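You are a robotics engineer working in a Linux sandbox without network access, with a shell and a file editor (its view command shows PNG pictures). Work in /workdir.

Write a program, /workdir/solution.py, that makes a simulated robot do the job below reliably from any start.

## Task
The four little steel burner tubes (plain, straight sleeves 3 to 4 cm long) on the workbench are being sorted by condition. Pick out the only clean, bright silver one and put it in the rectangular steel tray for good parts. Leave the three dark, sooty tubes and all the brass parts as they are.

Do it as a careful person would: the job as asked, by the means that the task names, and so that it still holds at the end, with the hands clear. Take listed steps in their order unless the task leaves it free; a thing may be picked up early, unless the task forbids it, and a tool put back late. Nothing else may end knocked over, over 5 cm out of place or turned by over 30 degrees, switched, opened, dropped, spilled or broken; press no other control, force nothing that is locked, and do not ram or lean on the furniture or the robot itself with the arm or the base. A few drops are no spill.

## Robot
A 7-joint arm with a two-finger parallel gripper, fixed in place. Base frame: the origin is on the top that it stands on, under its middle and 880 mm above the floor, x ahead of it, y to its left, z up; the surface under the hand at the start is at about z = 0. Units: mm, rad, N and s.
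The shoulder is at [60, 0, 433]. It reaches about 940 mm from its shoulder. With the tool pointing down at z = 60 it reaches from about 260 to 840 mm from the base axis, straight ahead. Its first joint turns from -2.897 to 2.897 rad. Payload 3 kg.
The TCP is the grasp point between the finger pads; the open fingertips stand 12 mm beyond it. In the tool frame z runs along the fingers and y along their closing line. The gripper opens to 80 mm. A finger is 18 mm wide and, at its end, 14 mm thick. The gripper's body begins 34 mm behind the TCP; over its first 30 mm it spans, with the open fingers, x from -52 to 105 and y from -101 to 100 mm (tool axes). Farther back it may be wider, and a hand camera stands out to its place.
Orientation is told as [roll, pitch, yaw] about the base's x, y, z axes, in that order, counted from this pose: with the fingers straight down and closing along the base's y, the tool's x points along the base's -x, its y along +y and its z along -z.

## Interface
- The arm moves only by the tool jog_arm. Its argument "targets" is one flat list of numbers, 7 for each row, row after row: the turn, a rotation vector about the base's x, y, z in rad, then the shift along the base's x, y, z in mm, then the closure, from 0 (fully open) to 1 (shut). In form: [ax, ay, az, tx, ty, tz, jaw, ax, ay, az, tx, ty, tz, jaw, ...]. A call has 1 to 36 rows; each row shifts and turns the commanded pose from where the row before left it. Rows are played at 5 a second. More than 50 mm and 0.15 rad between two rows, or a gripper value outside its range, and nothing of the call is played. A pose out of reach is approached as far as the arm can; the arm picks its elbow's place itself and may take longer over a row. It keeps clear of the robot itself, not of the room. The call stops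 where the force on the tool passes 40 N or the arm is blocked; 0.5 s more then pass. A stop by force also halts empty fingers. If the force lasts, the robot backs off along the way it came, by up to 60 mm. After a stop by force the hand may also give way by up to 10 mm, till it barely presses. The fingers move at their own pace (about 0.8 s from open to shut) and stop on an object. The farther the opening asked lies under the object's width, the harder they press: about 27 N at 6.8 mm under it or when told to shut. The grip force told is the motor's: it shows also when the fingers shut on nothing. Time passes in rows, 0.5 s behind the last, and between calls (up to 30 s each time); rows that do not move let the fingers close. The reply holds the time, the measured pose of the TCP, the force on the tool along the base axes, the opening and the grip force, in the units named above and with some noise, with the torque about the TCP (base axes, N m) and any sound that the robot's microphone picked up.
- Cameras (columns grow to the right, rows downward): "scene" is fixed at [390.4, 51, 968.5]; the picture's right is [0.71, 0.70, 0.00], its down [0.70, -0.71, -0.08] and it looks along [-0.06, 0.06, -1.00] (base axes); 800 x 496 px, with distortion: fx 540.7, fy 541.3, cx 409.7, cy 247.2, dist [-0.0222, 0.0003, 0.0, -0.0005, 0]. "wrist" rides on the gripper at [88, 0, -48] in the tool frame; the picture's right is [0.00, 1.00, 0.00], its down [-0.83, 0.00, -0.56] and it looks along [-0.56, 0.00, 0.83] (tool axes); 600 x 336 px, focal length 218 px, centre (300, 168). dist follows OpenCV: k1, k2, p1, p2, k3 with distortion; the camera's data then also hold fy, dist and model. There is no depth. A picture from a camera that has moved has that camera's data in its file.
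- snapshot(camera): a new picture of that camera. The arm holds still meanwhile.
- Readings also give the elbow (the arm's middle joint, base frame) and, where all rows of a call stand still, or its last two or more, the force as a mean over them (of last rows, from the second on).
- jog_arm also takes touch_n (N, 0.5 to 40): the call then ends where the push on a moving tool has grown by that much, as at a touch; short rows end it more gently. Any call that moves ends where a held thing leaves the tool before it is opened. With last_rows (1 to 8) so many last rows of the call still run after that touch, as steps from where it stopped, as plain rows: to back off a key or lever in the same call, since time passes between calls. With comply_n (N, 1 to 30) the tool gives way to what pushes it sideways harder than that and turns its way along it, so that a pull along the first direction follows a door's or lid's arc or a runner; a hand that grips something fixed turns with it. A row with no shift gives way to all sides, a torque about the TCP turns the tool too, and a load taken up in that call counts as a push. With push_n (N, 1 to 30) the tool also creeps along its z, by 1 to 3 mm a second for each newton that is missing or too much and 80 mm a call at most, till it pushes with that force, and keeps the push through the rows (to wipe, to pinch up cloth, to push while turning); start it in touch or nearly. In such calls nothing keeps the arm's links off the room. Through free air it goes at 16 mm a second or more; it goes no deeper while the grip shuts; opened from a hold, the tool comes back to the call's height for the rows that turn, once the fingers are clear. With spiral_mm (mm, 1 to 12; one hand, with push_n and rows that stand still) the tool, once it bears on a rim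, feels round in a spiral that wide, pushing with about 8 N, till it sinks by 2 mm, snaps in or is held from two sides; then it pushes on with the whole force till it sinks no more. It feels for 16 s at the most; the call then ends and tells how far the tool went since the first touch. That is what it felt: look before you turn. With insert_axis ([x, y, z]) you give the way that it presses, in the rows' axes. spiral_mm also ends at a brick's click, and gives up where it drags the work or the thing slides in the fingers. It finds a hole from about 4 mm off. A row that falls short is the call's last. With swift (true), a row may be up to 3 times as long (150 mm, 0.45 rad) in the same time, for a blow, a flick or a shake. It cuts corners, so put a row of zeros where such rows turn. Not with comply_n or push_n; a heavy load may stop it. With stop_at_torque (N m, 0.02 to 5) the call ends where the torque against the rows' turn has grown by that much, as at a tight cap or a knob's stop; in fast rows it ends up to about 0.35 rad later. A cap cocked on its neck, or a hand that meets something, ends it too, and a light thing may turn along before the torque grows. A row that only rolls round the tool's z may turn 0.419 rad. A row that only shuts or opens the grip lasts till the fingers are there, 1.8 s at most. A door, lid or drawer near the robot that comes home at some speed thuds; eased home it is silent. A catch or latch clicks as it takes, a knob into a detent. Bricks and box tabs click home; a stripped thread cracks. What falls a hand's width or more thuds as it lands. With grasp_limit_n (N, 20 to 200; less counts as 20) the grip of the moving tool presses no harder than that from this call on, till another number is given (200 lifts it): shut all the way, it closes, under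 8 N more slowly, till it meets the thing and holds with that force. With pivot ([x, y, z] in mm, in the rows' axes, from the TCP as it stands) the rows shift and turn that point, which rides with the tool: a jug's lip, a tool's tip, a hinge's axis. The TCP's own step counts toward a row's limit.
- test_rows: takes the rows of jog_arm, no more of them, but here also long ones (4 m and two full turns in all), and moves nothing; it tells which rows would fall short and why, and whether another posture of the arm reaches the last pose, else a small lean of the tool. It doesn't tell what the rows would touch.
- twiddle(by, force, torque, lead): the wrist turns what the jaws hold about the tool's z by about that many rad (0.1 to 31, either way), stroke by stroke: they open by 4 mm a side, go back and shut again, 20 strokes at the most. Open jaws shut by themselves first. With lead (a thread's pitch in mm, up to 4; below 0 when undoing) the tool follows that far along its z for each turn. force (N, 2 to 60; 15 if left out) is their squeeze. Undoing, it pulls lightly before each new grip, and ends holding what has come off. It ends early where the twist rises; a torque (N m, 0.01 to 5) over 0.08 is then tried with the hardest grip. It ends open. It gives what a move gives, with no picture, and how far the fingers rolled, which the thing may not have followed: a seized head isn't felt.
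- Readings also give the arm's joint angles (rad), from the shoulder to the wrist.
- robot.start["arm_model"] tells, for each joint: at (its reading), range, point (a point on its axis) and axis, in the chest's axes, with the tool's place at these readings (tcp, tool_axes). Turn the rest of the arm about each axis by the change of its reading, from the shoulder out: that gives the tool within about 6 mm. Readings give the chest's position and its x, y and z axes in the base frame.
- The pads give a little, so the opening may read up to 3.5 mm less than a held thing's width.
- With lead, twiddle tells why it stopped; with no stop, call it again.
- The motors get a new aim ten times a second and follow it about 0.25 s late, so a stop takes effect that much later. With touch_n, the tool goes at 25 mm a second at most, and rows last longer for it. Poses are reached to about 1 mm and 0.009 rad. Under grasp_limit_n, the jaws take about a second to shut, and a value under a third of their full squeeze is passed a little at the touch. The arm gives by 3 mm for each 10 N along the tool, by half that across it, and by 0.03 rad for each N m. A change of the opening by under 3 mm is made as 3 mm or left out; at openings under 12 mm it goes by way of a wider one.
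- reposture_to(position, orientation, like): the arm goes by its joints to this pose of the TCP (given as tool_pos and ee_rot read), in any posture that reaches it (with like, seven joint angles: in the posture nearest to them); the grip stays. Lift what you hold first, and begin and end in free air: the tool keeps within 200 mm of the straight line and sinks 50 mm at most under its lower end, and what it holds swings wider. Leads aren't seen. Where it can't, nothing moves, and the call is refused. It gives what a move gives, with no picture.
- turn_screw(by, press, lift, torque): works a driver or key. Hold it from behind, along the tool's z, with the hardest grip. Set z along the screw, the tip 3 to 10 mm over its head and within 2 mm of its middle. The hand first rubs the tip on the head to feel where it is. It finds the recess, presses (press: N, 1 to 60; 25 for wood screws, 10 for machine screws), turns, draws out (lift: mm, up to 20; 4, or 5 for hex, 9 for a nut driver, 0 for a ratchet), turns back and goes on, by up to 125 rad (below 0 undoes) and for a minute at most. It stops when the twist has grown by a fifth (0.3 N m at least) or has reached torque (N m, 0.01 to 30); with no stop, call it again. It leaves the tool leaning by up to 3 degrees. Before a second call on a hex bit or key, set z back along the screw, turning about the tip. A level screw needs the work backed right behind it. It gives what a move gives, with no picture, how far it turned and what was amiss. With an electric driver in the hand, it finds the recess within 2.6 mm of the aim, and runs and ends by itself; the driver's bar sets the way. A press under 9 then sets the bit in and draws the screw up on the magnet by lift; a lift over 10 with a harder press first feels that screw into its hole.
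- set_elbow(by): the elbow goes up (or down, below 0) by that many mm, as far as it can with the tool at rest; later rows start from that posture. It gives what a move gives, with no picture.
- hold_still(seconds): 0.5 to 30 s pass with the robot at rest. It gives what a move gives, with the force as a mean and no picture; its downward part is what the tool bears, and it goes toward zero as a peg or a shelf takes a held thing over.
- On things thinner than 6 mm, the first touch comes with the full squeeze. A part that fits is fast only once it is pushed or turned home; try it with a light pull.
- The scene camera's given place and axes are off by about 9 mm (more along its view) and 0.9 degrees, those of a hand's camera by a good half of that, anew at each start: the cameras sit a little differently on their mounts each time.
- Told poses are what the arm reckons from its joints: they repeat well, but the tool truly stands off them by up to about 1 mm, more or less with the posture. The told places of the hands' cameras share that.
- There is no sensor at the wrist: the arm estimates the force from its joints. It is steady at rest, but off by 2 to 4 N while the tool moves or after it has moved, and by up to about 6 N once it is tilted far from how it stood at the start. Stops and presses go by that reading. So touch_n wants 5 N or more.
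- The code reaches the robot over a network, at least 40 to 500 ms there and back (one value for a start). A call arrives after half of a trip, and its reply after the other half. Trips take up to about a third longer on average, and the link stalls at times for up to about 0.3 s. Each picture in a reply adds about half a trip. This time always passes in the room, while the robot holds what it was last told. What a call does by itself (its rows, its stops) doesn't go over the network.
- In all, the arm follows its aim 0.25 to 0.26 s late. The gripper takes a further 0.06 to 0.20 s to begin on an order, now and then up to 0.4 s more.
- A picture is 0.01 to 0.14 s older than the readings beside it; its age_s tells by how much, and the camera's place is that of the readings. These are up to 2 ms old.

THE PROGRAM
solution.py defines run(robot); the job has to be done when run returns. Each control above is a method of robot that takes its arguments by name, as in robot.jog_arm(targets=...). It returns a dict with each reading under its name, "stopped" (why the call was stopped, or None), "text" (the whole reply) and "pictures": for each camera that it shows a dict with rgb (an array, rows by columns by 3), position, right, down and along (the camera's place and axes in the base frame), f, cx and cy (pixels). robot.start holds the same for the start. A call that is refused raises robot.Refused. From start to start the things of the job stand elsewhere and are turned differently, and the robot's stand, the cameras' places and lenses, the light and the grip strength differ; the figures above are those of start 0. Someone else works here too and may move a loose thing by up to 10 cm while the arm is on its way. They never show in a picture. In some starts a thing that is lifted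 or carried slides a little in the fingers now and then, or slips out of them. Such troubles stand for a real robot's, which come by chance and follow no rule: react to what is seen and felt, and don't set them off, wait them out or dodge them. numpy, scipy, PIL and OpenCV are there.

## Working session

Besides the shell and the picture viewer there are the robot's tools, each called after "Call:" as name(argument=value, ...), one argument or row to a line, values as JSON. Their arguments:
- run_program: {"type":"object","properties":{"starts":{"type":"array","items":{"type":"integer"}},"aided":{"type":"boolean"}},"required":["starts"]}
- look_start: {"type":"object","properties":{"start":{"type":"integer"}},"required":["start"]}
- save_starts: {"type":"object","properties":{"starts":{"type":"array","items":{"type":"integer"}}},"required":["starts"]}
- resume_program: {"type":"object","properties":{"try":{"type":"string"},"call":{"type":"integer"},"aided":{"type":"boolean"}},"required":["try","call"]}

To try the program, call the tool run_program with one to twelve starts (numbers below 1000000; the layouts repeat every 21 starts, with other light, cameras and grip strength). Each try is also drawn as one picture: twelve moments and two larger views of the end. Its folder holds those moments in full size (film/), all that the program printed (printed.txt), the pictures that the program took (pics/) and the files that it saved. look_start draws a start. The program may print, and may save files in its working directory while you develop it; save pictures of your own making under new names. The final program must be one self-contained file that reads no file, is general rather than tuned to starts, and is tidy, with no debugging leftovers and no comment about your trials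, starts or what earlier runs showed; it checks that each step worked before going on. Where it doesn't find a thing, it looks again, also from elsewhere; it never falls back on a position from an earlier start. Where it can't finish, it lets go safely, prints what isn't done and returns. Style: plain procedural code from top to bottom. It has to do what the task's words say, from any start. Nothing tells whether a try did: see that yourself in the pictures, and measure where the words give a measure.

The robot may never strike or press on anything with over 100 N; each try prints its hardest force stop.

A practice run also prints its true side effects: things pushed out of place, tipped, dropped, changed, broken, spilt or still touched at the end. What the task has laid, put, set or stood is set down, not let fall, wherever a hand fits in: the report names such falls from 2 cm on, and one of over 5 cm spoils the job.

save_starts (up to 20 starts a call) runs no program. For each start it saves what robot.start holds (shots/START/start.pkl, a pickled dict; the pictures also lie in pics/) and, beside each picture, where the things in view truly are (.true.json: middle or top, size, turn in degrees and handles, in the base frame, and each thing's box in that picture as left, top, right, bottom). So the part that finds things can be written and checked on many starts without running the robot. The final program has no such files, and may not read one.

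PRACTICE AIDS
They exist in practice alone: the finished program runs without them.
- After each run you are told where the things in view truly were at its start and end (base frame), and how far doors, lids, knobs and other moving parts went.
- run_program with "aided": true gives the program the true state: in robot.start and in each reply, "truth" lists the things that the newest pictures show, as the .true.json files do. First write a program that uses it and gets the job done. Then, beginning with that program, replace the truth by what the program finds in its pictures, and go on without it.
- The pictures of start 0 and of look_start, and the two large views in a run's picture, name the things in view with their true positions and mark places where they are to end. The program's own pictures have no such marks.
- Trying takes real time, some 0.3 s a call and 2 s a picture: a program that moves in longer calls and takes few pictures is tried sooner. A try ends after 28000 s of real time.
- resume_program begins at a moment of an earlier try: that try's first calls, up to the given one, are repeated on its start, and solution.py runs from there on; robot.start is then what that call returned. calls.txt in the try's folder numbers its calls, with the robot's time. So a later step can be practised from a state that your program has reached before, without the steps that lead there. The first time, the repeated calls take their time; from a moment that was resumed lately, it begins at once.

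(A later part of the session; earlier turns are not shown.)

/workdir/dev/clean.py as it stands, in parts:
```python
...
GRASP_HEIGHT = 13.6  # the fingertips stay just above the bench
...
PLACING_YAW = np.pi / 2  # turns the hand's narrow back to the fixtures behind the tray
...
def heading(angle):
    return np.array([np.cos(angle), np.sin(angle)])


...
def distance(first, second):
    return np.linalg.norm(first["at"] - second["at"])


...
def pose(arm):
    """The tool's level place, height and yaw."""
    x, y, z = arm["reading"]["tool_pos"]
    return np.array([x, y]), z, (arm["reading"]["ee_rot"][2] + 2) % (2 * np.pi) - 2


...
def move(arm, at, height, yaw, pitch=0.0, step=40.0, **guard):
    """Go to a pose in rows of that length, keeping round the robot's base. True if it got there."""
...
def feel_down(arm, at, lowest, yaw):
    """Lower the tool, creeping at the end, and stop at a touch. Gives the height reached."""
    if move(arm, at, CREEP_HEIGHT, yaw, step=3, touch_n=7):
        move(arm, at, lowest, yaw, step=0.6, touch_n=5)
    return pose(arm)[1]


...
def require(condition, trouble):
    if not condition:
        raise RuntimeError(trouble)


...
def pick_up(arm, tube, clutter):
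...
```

```bash
cd /workdir/dev; sed -n '1,36p' clean.py; sed -n '/moving and looking/,$p' clean.py; awk 'length>120' clean.py; wc -l clean.py; python3 - <<'E'
import ast,re
s=open('clean.py').read(); t=ast.parse(s)
for n in t.body:
    names=[n.name] if isinstance(n,ast.FunctionDef) else [x.id for x in getattr(n,'targets',[])]
    for k in names:
        if len(re.findall(r'\b'+k+r'\b',s))<2: print('unused',k)
    if isinstance(n,ast.FunctionDef):
        used={x.id for x in ast.walk(n) if isinstance(x,ast.Name) and isinstance(x.ctx,ast.Load)}
        for v in [a.arg for a in n.args.args]+[x.id for x in ast.walk(n) if isinstance(x,ast.Name) and isinstance(x.ctx,ast.Store)]:
            if v not in used and v!='_': print('unused local',n.name,v)
E
```

```text
"""Pick out the clean, bright burner tube and set it down in the steel parts tray.

Lengths are in mm and angles in rad, in the base frame. A thing found in a picture is a dict
with its level place ("at"), the heading of its long side ("angle") and a "score" from 0 to 1.
"""
import contextlib
import itertools

import cv2
import numpy as np
from scipy.spatial.transform import Rotation

TUBE_RADIUS = 6.0
TUBE_LENGTH = 42.0
TRAY_HALF = np.array([83.5, 56.0])
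TRAY_RIM = 22.0
TRAY_FLOOR = 4.0
TRAY_WALL = 15.0

SHOULDER = np.array([60.0, 0.0])
MOUNT_PLATE = np.array([[-200.0, -135.0], [145.0, 218.0]])
HAND_CORNERS = [(-105, -22), (-105, 22), (-32, 32), (-25, 101), (25, 101), (52, 0), (25, -101), (-25, -101), (-32, -32)]
HAND_OUTLINE = np.linspace(HAND_CORNERS, np.roll(HAND_CORNERS, 1, axis=0), 8).reshape(-1, 2)
MIDDLE_OF_REACH = np.array([450.0, 0.0])

TRAVEL_HEIGHT = 330.0
LOOK_HEIGHT = 200.0
APPROACH_HEIGHT = 75.0
CARRY_HEIGHT = 55.0
CREEP_HEIGHT = 24.0
GRASP_HEIGHT = 13.6  # the fingertips stay just above the bench
YAW_RANGE = (-1.2, 3.5)
PLACING_YAW = np.pi / 2  # turns the hand's narrow back to the fixtures behind the tray
ATTEMPTS = 8


# ---------------------------------------------------------------- moving and looking

def pose(arm):
    """The tool's level place, height and yaw."""
    x, y, z = arm["reading"]["tool_pos"]
    return np.array([x, y]), z, (arm["reading"]["ee_rot"][2] + 2) % (2 * np.pi) - 2


def within_reach(at, height):
    """That place, or the nearest one far enough from the shoulder for the elbow to fold to it."""
    least = 88 + np.sqrt(max(230 ** 2 - (height - 226) ** 2, 0))
    return SHOULDER + (at - SHOULDER) * max(1, least / np.linalg.norm(at - SHOULDER))


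def mount_gap(at, yaw):
    """The level gap between the hand and the plate that the robot is mounted on."""
    outline = at + HAND_OUTLINE @ axes(yaw)
    return np.maximum(MOUNT_PLATE[0] - outline, outline - MOUNT_PLATE[1]).max(axis=1).min()


def move(arm, at, height, yaw, pitch=0.0, step=40.0, **guard):
    """Go to a pose in rows of that length, keeping round the robot's base. True if it got there."""
    start_at, start_height, start_yaw = pose(arm)
    start = np.array([*start_at, start_height, *arm["reading"]["ee_rot"][:2], start_yaw])
    goal = np.array([*within_reach(at, height), height, 0.0, pitch, yaw])
    for count in range(1, 200):
        path = np.linspace(start, goal, count + 1)
        path[1:, :2] = [within_reach(point[:2], point[2]) for point in path[1:]]
        turns = Rotation.from_euler("xyz", path[:, 3:])
        rows = np.hstack([(turns[1:] * turns[:-1].inv()).as_rotvec(), np.diff(path[:, :3], axis=0)])
        if np.linalg.norm(rows[:, :3], axis=1).max() <= 0.14 and np.linalg.norm(rows[:, 3:], axis=1).max() <= step:
            break
    rows = np.column_stack([rows, np.full(count, arm["closure"])])
    for first in range(0, count, 36):
        arm["reading"] = arm["robot"].jog_arm(targets=rows[first:first + 36].ravel().tolist(), **guard)
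        if arm["reading"]["stopped"]:
            return False
        if np.linalg.norm(arm["reading"]["tool_pos"] - path[min(first + 36, count), :3]) > 5:
            return False
    return abs(pose(arm)[2] - yaw) < 0.05


def rise(arm, height):
    at, now, yaw = pose(arm)
    return now > height - 5 or move(arm, at, height, yaw)


def travel(arm, at, yaw, pitch=0.0):
    """Go up and across, over everything that stands on the bench."""
    return rise(arm, TRAVEL_HEIGHT) and move(arm, at, TRAVEL_HEIGHT, yaw, pitch)


def go_above(arm, at, yaw):
    """Travel there and set the elbow upright, so that the forearm won't stand out sideways low down."""
    require(travel(arm, at, yaw), "the arm did not get across the bench")
    at = pose(arm)[0]
    bearing = bearing_of(at - SHOULDER)
    with contextlib.suppress(arm["robot"].Refused):
        arm["reading"] = arm["robot"].reposture_to(position=[*at, TRAVEL_HEIGHT], orientation=[0.0, 0.0, yaw],
                                                   like=[bearing, 0.0, 0.0, 2.5, 0.0, 0.8, bearing - yaw])


def feel_down(arm, at, lowest, yaw):
    """Lower the tool, creeping at the end, and stop at a touch. Gives the height reached."""
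    if move(arm, at, CREEP_HEIGHT, yaw, step=3, touch_n=7):
        move(arm, at, lowest, yaw, step=0.6, touch_n=5)
    return pose(arm)[1]


def set_jaws(arm, opening):
    closures = np.linspace(1 - arm["reading"]["gripper_width"] / 80, 1 - opening / 80, 4)[1:].clip(0, 1)
    arm["closure"] = closures[-1]
    arm["reading"] = arm["robot"].jog_arm(targets=np.column_stack([np.zeros((3, 6)), closures]).ravel().tolist())


def release(arm):
    set_jaws(arm, min(arm["reading"]["gripper_width"] + 13, 80))


def holds_tube(arm):
    return arm["closure"] == 1 and arm["reading"]["gripper_width"] > TUBE_RADIUS


def look(arm, camera):
    """A new picture with a mask of its clear part; the wrist camera's is set right for its mount."""
    picture = dict(arm["robot"].snapshot(camera=camera)["pictures"][camera])
    picture["clear"] = np.ones(picture["rgb"].shape[:2], np.float32)
    if camera == "wrist":
        picture["position"] = picture["position"] - np.append(arm["camera_error"] @ axes(pose(arm)[2]), 0)
        span = 0.2 + arm["reading"]["gripper_width"] / 190
        fingers = picture["f"] * np.array([(-span, 0.2), (span, 0.2), (span + 0.35, 0.8), (-span - 0.35, 0.8)])
        cv2.fillPoly(picture["clear"], [np.int32(fingers + (picture["cx"], picture["cy"]))], 0)
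    return picture


def look_down_at(arm, at, yaw):
    """A wrist picture from above that place, leaning back where the arm can't get right over it."""
    beyond = (within_reach(at, LOOK_HEIGHT) - at) @ heading(yaw)
    require(move(arm, at, LOOK_HEIGHT, yaw, 0.5 * ramp(beyond, 30, 160)), "the arm did not get to its viewpoint")
    return look(arm, "wrist")


def require(condition, trouble):
    if not condition:
        raise RuntimeError(trouble)


# ---------------------------------------------------------------- the steps of the job

def overviews(arm, attempt):
    """Pictures of the bench: from the fixed camera with the arm swung aside, and from the wrist."""
    views = [("scene", -0.85, 450), ("wrist", 0.5, 430), ("wrist", 0.0, 460), ("wrist", 0.0, 640), ("wrist", 0.35, 580)]
    first = max(attempt - 2, 0) % len(views)
    for camera, bearing, radius in views[first:] + views[:first]:
        if travel(arm, radius * heading(bearing), 0.0, 0.45 if camera == "wrist" else 0.0):
            yield look(arm, camera)


def tube_is_in_tray(arm, tray):
    """Look into the tray from above, from a second side if need be."""
    for yaw in (PLACING_YAW, PLACING_YAW - np.pi / 2):
        picture = look_down_at(arm, tray["at"], yaw)
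        rim = find_tray(picture, tray["at"], 240, 0.55, (-6, 0, 6))
        if rim and find_tube_in_tray(picture, rim):
            return True
        tray = rim or tray
    return False


def survey(arm, attempt):
    """The tray and the clean tube; the tube is None if it already lies in the tray."""
    tray = tube = None
    may_be_at_tray = attempt > 0
    for picture in overviews(arm, attempt):
        tray = tray or find_tray(picture, MIDDLE_OF_REACH, 500, 0.56)
        tube = tube or find_clean_tube(picture, MIDDLE_OF_REACH, 500, tray)
        if tray and not tube and may_be_at_tray:
            may_be_at_tray = False
            go_above(arm, tray["at"], PLACING_YAW)
            if tube_is_in_tray(arm, tray):
                return tray, None
            tube = find_clean_tube(look_down_at(arm, tray["at"], PLACING_YAW), tray["at"], 200, tray)
        if tray and tube:
            return tray, tube
    raise RuntimeError("the clean tube was not found" if tray else "the tray was not found")


def inspect_tube(arm, tube, tray):
    """Confirm the tube from close by. Views a quarter turn apart cancel the camera's mounting error."""
    yaw = nearest_half_turn(tube["angle"], 1.2)
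    side = yaw - np.copysign(np.pi / 2, yaw - np.pi / 4)
    go_above(arm, tube["at"], yaw)
    sightings = []
    for view_yaw in (yaw, side, yaw):
        picture = look_down_at(arm, tube["at"], view_yaw)
        sighting = find_clean_tube(picture, tube["at"], 170, tray)
        if sighting:
            tube = dict(sighting, picture=picture, view_yaw=view_yaw)
            sightings.append(tube)
    require(best_of(sightings, 0.5), "no clean tube was seen from close by")
    error = np.zeros(2)
    if len(sightings) == 3:
        require(distance(sightings[0], tube) < 5, "the tube moved while it was being measured")
        error = np.linalg.solve((axes(yaw) - axes(side)).T, tube["at"] - sightings[1]["at"])
        require(np.linalg.norm(error) < 30, "the views of the tube disagree")
    arm["camera_error"] = arm["camera_error"] + error
    shift = error @ axes(tube["view_yaw"])
    return dict(tube, at=tube["at"] - shift), clutter_around(tube["picture"], tube) - shift


def choose_grasp(tube, clutter, bumps):
    """The grasp with most room round the fingers: across the tube or, where that is hemmed in, by its ends."""
    axis = nearest_half_turn(tube["angle"], 1.2)
    along, across = axes(axis)
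    grasps = []
    for skew, slide, opening in itertools.product((0, -0.3, 0.3, -0.6, 0.6), (0, -9, 9), (32, 22)):
        at = tube["at"] + slide * along
        grasps.append({"entry": at, "at": at, "yaw": axis + skew, "opening": opening, "width": 2 * TUBE_RADIUS,
                       "cost": 0.15 * abs(skew) + 0.004 * abs(slide) - 0.003 * opening})
    for way in (-1, 0, 1):
        grasps.append({"entry": tube["at"] + 16 * way * across, "at": tube["at"] + 4 * way * across,
                       "yaw": axis + np.pi / 2, "opening": TUBE_LENGTH + 14, "width": TUBE_LENGTH, "cost": 0.1})
    options = []
    for grasp, flip in itertools.product(grasps, (0, -1, 1)):
        entry, yaw = grasp["entry"], grasp["yaw"] + flip * np.pi
        if YAW_RANGE[0] < yaw < YAW_RANGE[1]:
            cost = grasp["cost"] + 0.03 * abs(yaw - axis) + ramp(mount_gap(entry, yaw), 15, 0)
            cost += 2 * covered(clutter, entry, yaw, (12, grasp["opening"] / 2 + 15))
            cost += sum(np.linalg.norm(entry - place) < 12 and abs(np.sin(yaw - turn)) < 0.2 for place, turn in bumps)
            options.append(dict(grasp, yaw=yaw, cost=cost))
    return min(options, key=lambda option: option["cost"])


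def carry(arm, at, yaw, **guard):
    """Take the held tube to that pose, low over the bench, and note the way back."""
    arrived = move(arm, at, CARRY_HEIGHT, yaw, step=18, **guard)
    require(holds_tube(arm), "the tube slipped out of the fingers")
    if not arrived:
        arm["bumps"].append(pose(arm)[::2])
        raise RuntimeError("the arm was stopped while carrying the tube")
    arm["trail"].append((at, yaw))


def pick_up(arm, tube, clutter):
    grasp = choose_grasp(tube, clutter, arm["bumps"])
    entry, yaw = grasp["entry"], grasp["yaw"]
    for height in (2 * APPROACH_HEIGHT, APPROACH_HEIGHT):
        require(move(arm, entry, height, yaw), "the tube is out of reach")
    picture = look(arm, "wrist")
    picture["clear"][:] = 1  # the tube shows between the open fingers
    again = refit_tube(picture, tube)
    require(again["score"] > 0.25 and distance(again, tube) < 15, "the tube is no longer where it was")
    set_jaws(arm, grasp["opening"])
    if feel_down(arm, entry, GRASP_HEIGHT, yaw) > GRASP_HEIGHT + 2:
        arm["bumps"].append((entry, yaw))
        raise RuntimeError("the hand met something before the fingers were round the tube")
    if (grasp["at"] != entry).any():
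        move(arm, grasp["at"], GRASP_HEIGHT + 0.5, yaw, step=1, touch_n=7)
    set_jaws(arm, 0)
    require(-4 < arm["reading"]["gripper_width"] - grasp["width"] < 1.5, "the fingers did not close on the tube alone")
    carry(arm, grasp["at"], yaw)


def choose_way_out(arm, clutter, tray):
    """A pose part of the way to the tray, reached over bare mat, clear of the mount and of any bump."""
    at, _, yaw = pose(arm)
    clutter = clutter[~inside(tray, clutter, -35)]
    length = min(120, np.linalg.norm(tray["at"] - at) / 2)
    options = []
    for veer, twist in itertools.product(np.linspace(-0.6, 0.6, 13), (0, -0.6, 0.6, -1.2)):
        bearing = bearing_of(tray["at"] - at) + veer
        via = np.array([*(at + length * heading(bearing)), yaw + twist])
        way = np.vstack([np.linspace([*at, yaw], via, 8)[1:], np.linspace(via, [*tray["at"], PLACING_YAW], 8)])
        cost = 0.02 * abs(veer) + 0.005 * abs(twist) + (not YAW_RANGE[0] < via[2] < YAW_RANGE[1])
        cost += sum(covered(clutter, (at + via[:2]) / 2, bearing, (length / 2 + 1, lane)) for lane in (30, 50))
        cost += 2 * ramp(min(mount_gap(point[:2], point[2]) for point in way), 25, -25)
        cost += sum(ramp(np.linalg.norm(way[4:, :2] - place, axis=1).min(), 60, 0) for place, _ in arm["bumps"])
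        options.append((cost, via[:2], via[2]))
    return min(options, key=lambda option: option[0])[1:]


def carry_over_tray(arm, tray, attempt):
    """Follow the tray until a close look shows it under the hand. Gives the tray."""
    least_score = max(0.29 - 0.03 * attempt, 0.2)  # the fingers hide much of the rim from so low
    guard = {}
    for stand_back in (15, 25, 5, 30, 15):
        carry(arm, tray["at"] - stand_back * heading(PLACING_YAW), PLACING_YAW, **guard)
        guard = {"touch_n": 12}
        rim = find_tray(look(arm, "wrist"), tray["at"], 240, least_score, (-12, -6, 0, 6, 12))
        if rim and distance(rim, tray) < 12:
            return rim
        if rim and distance(rim, tray) < 150:
            tray = rim
    raise RuntimeError("the tray is no longer where it was")


def set_down(arm):
    """Lower the held tube and let go of it, but only once it rests near the bench's level."""
    at, _, yaw = pose(arm)
    for _ in range(3):
        height = feel_down(arm, at, GRASP_HEIGHT - 4, yaw)
        if (arm["reading"]["stopped"] and height < CREEP_HEIGHT + 4) or not holds_tube(arm):
            release(arm)
            return rise(arm, APPROACH_HEIGHT)
    return False


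def let_go(arm):
    """Put a tube that is still held back where it lay, and open the hand clear of the bench."""
    while holds_tube(arm) and arm["trail"]:
        at, yaw = arm["trail"].pop()
        move(arm, at, CARRY_HEIGHT, yaw, step=18)
    arm["trail"].clear()
    if holds_tube(arm) and pose(arm)[1] > GRASP_HEIGHT + 3:
        set_down(arm)
    if holds_tube(arm):
        release(arm)
    rise(arm, APPROACH_HEIGHT)
    rise(arm, LOOK_HEIGHT)
    set_jaws(arm, 80)


def do_job(arm, attempt):
    tray, tube = survey(arm, attempt)
    if tube is None:
        return
    tube, clutter = inspect_tube(arm, tube, tray)
    pick_up(arm, tube, clutter)
    carry(arm, *choose_way_out(arm, clutter, tray))
    tray = carry_over_tray(arm, tray, attempt)
    carry(arm, tray["at"] + 6 * heading(PLACING_YAW), PLACING_YAW, touch_n=12)
    require(set_down(arm), "the tube did not come to rest on the tray's floor")
    set_jaws(arm, 80)
    require(tube_is_in_tray(arm, tray), "the tube was not seen in the tray")


def run(robot):
    arm = {"robot": robot, "reading": robot.start, "closure": 0.0, "camera_error": np.zeros(2),
           "trail": [], "bumps": []}
    for attempt in range(ATTEMPTS):
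        try:
            do_job(arm, attempt)
            print("Done: the clean tube lies in the tray.")
            return
        except (RuntimeError, robot.Refused) as trouble:
            print(f"Attempt {attempt + 1}: {trouble}.")
            let_go(arm)
    print("Not done: the clean tube was not seen to lie in the tray.")
575 clean.py
unused run
```

```bash
cd /workdir/dev; python3 - <<'E'
s=open('clean.py').read()
def rep(a,b):
    global s
    assert s.count(a)==1,(s.count(a),a)
    s=s.replace(a,b)
rep('''def require(condition, trouble):
    if not condition:
        raise RuntimeError(trouble)


''','')
rep('''def within_reach(''','''def require(condition, trouble):
    if not condition:
        raise RuntimeError(trouble)


def require_free(arm, condition, trouble):
    """Like require, but notes the pose as a bump, so that the next attempt goes another way."""
    if not condition:
        at, _, yaw = pose(arm)
        arm["bumps"].append((at, yaw))
        raise RuntimeError(trouble)


def within_reach(''')
rep('''    if not arrived:
        arm["bumps"].append(pose(arm)[::2])
        raise RuntimeError("the arm was stopped while carrying the tube")
''','''    require_free(arm, arrived, "the arm was stopped while carrying the tube")
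''')
rep('''        require(move(arm, entry, height, yaw), "the tube is out of reach")''','''        require_free(arm, move(arm, entry, height, yaw), "the hand did not get above the tube")''')
rep('''    if feel_down(arm, entry, GRASP_HEIGHT, yaw) > GRASP_HEIGHT + 2:
        arm["bumps"].append((entry, yaw))
        raise RuntimeError("the hand met something before the fingers were round the tube")
''','''    height = feel_down(arm, entry, GRASP_HEIGHT, yaw)
    require_free(arm, height < GRASP_HEIGHT + 2, "the hand met something before the fingers were round the tube")
''')
rep('''    require(-4 < arm["reading"]["gripper_width"] - grasp["width"] < 1.5, "the fingers did not close on the tube alone")''','''    excess = arm["reading"]["gripper_width"] - grasp["width"]
    require(excess > -4, "the fingers missed the tube")
    require_free(arm, excess < 1.5, "the fingers closed on more than the tube")''')
rep('distance(again, tube) < 15','distance(again, tube) < 20')
rep('tray["at"] + 6 * heading(PLACING_YAW), PLACING_YAW','tray["at"], PLACING_YAW')
rep('''def pick_up(arm, tube, clutter):
''','''def pick_up(arm, tube, clutter):
    """Grip the tube after a last look at it, check the grip by its width and lift it a little."""
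''')
rep('''a "score" from 0 to 1.
''','''a "score" from 0 to 1.
The dict "arm" holds the robot, its latest reading, the jaws' closure, the wrist camera's measured
error, the trail along which the tube was carried and the poses at which the arm met something.
''')
open('clean.py','w').write(s)
E
python3 mkdev.py; python3 -c "import ast;ast.parse(open('../solution.py').read())"
```

```text
(no output)
```

Call:
run_program(
  starts=[16,53],
)

```text
start 16: the program ran to its end; ended at 70 s after 30 calls; force stops 0; side effects: none; picture: runs/012_start16/film.png
truly, at the start (base frame, mm): burner tube middle [326.0, 206.0, 6.0], turned 164.0 degrees; steel parts tray middle [443.0, -42.0, 11.0], turned 75.0 degrees; air chamber middle [193.0, 334.0, 21.0], turned -33.0 degrees; domed cap middle [246.0, 294.0, 25.0], turned 0.0 degrees; domed cap middle [282.0, 293.0, 25.0], turned 0.0 degrees; domed cap middle [215.0, 294.0, 26.0], turned 0.0 degrees; air chamber middle [150.0, 335.0, 21.0], turned 55.0 degrees; domed cap middle [318.0, 284.0, 24.0], turned 0.0 degrees; perforated disc middle [313.0, 357.0, 1.0], turned 0.0 degrees; air chamber middle [113.0, 333.0, 21.0], turned 92.0 degrees; short domed cap middle [329.0, 254.0, 20.0], turned 0.0 degrees; burner nozzle middle [163.0, 273.0, 17.0], turned 0.0 degrees; burner nozzle middle [145.0, 270.0, 17.0], turned 0.0 degrees; knurled ring nut middle [238.0, 243.0, 4.0], turned 0.0 degrees; knurled ring nut middle [270.0, 242.0, 4.0], turned 0.0 degrees; knurled ring nut middle [254.0, 241.0, 4.0], turned 0.0 degrees
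truly, at the end (base frame, mm): burner tube middle [442.0, -47.0, 10.0], turned -179.0 degrees; steel parts tray middle [443.0, -42.0, 11.0], turned 75.0 degrees; burner tube middle [420.0, 161.0, 6.0], turned 0.0 degrees; burner tube middle [313.0, 130.0, 6.0], turned 20.0 degrees; short burner tube middle [430.0, 218.0, 7.0], turned 40.0 degrees; knurled ring nut middle [271.0, 208.0, 4.0], turned 0.0 degrees; short domed cap middle [329.0, 254.0, 20.0], turned 0.0 degrees; vent button middle [685.0, 170.0, 32.0], slid to -0.0 (shut 0.0, open 4.0); knurled ring nut middle [256.0, 209.0, 4.0], turned 0.0 degrees; hand pump middle [730.0, 180.0, 123.0], slid to -0.0 (shut 0.0, open 40.0); threaded pipe nipple middle [202.0, 170.0, 6.0], turned 10.0 degrees; knurled ring nut middle [273.0, 226.0, 4.0], turned 0.0 degrees; threaded pipe nipple middle [191.0, 162.0, 6.0], turned 11.0 degrees; knurled ring nut middle [240.0, 209.0, 4.0], turned 0.0 degrees; knurled ring nut middle [257.0, 225.0, 4.0], turned 0.0 degrees; threaded pipe nipple middle [178.0, 160.0, 6.0], turned 10.0 degrees
truly, parts that move: clamp lever turns from 0 (shut) to 90 (open) degrees: 0 at the start, 0 to 0 on the way, 0 at the end; vent button slides from 0 (shut) to 4 (open) mm: -0 at the start, -0 to -0 on the way, -0 at the end; hand pump slides from 0 (shut) to 40 (open) mm: -0 at the start, -0 to -0 on the way, -0 at the end
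Done: the clean tube lies in the tray.

start 53: the program ran to its end; ended at 69 s after 32 calls; force stops 0; side effects: none; picture: runs/012_start53/film.png
truly, at the start (base frame, mm): burner tube middle [276.0, 256.0, 6.0], turned 164.0 degrees; steel parts tray middle [564.0, 80.0, 11.0], turned -31.0 degrees; clamp ram middle [580.0, 240.0, 170.0], slid to 0.0 (shut 0.0, open 32.0); clamp lever middle [558.0, 260.0, 210.0], turned to 0.0 degrees (shut 0.0, open 90.0); sealing pad middle [580.0, 240.0, 103.0], slid to -0.0 (shut 0.0, open 13.0); hand pump middle [680.0, 230.0, 123.0], slid to -0.0 (shut 0.0, open 40.0); vent button middle [635.0, 220.0, 32.0], slid to -0.0 (shut 0.0, open 4.0); gauge needle middle [658.0, 298.0, 103.0], turned to -0.0 degrees (shut 0.0, open 275.0); lid of the wax tin middle [770.0, 180.0, 20.0], turned 0.0 degrees; burner tube middle [370.0, 211.0, 6.0], turned 0.0 degrees; tin of wax middle [770.0, 180.0, 11.0], turned 0.0 degrees; short burner tube middle [380.0, 268.0, 7.0], turned 40.0 degrees; burner tube middle [263.0, 180.0, 6.0], turned 20.0 degrees; brass wire wheel middle [860.0, 330.0, 135.0], turned to 0.0 degrees (shut 0.0, open 360.0); short domed cap middle [279.0, 304.0, 20.0], turned 0.0 degrees
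truly, at the end (base frame, mm): burner tube middle [564.0, 77.0, 10.0], turned -169.0 degrees; steel parts tray middle [564.0, 80.0, 11.0], turned -31.0 degrees; clamp ram middle [580.0, 240.0, 170.0], slid to 0.0 (shut 0.0, open 32.0); clamp lever middle [558.0, 260.0, 210.0], turned to 0.0 degrees (shut 0.0, open 90.0); sealing pad middle [580.0, 240.0, 103.0], slid to -0.0 (shut 0.0, open 13.0); hand pump middle [680.0, 230.0, 123.0], slid to -0.0 (shut 0.0, open 40.0); vent button middle [635.0, 220.0, 32.0], slid to -0.0 (shut 0.0, open 4.0); gauge needle middle [658.0, 298.0, 103.0], turned to -0.0 degrees (shut 0.0, open 275.0); lid of the wax tin middle [770.0, 180.0, 20.0], turned 0.0 degrees; tin of wax middle [770.0, 180.0, 11.0], turned 0.0 degrees; burner tube middle [370.0, 211.0, 6.0], turned 0.0 degrees; short burner tube middle [380.0, 268.0, 7.0], turned 40.0 degrees; burner tube middle [263.0, 180.0, 6.0], turned 20.0 degrees; brass wire wheel middle [860.0, 330.0, 135.0], turned to 0.0 degrees (shut 0.0, open 360.0); short domed cap middle [279.0, 304.0, 20.0], turned 0.0 degrees; domed cap middle [268.0, 334.0, 24.0], turned 0.0 degrees
truly, parts that move: clamp ram slides from 0 (shut) to 32 (open) mm: 0 at the start, 0 to 0 on the way, 0 at the end; clamp lever turns from 0 (shut) to 90 (open) degrees: 0 at the start, 0 to 0 on the way, 0 at the end; sealing pad slides from 0 (shut) to 13 (open) mm: -0 at the start, -0 to -0 on the way, -0 at the end; hand pump slides from 0 (shut) to 40 (open) mm: -0 at the start, -0 to -0 on the way, -0 at the end; vent button slides from 0 (shut) to 4 (open) mm: -0 at the start, -0 to -0 on the way, -0 at the end; gauge needle turns from 0 (shut) to 275 (open) degrees: -0 at the start, -0 to -0 on the way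, -0 at the end; brass wire wheel turns from 0 (shut) to 360 (open) degrees: 0 at the start, 0 to 0 on the way, 0 at the end
Done: the clean tube lies in the tray.
```

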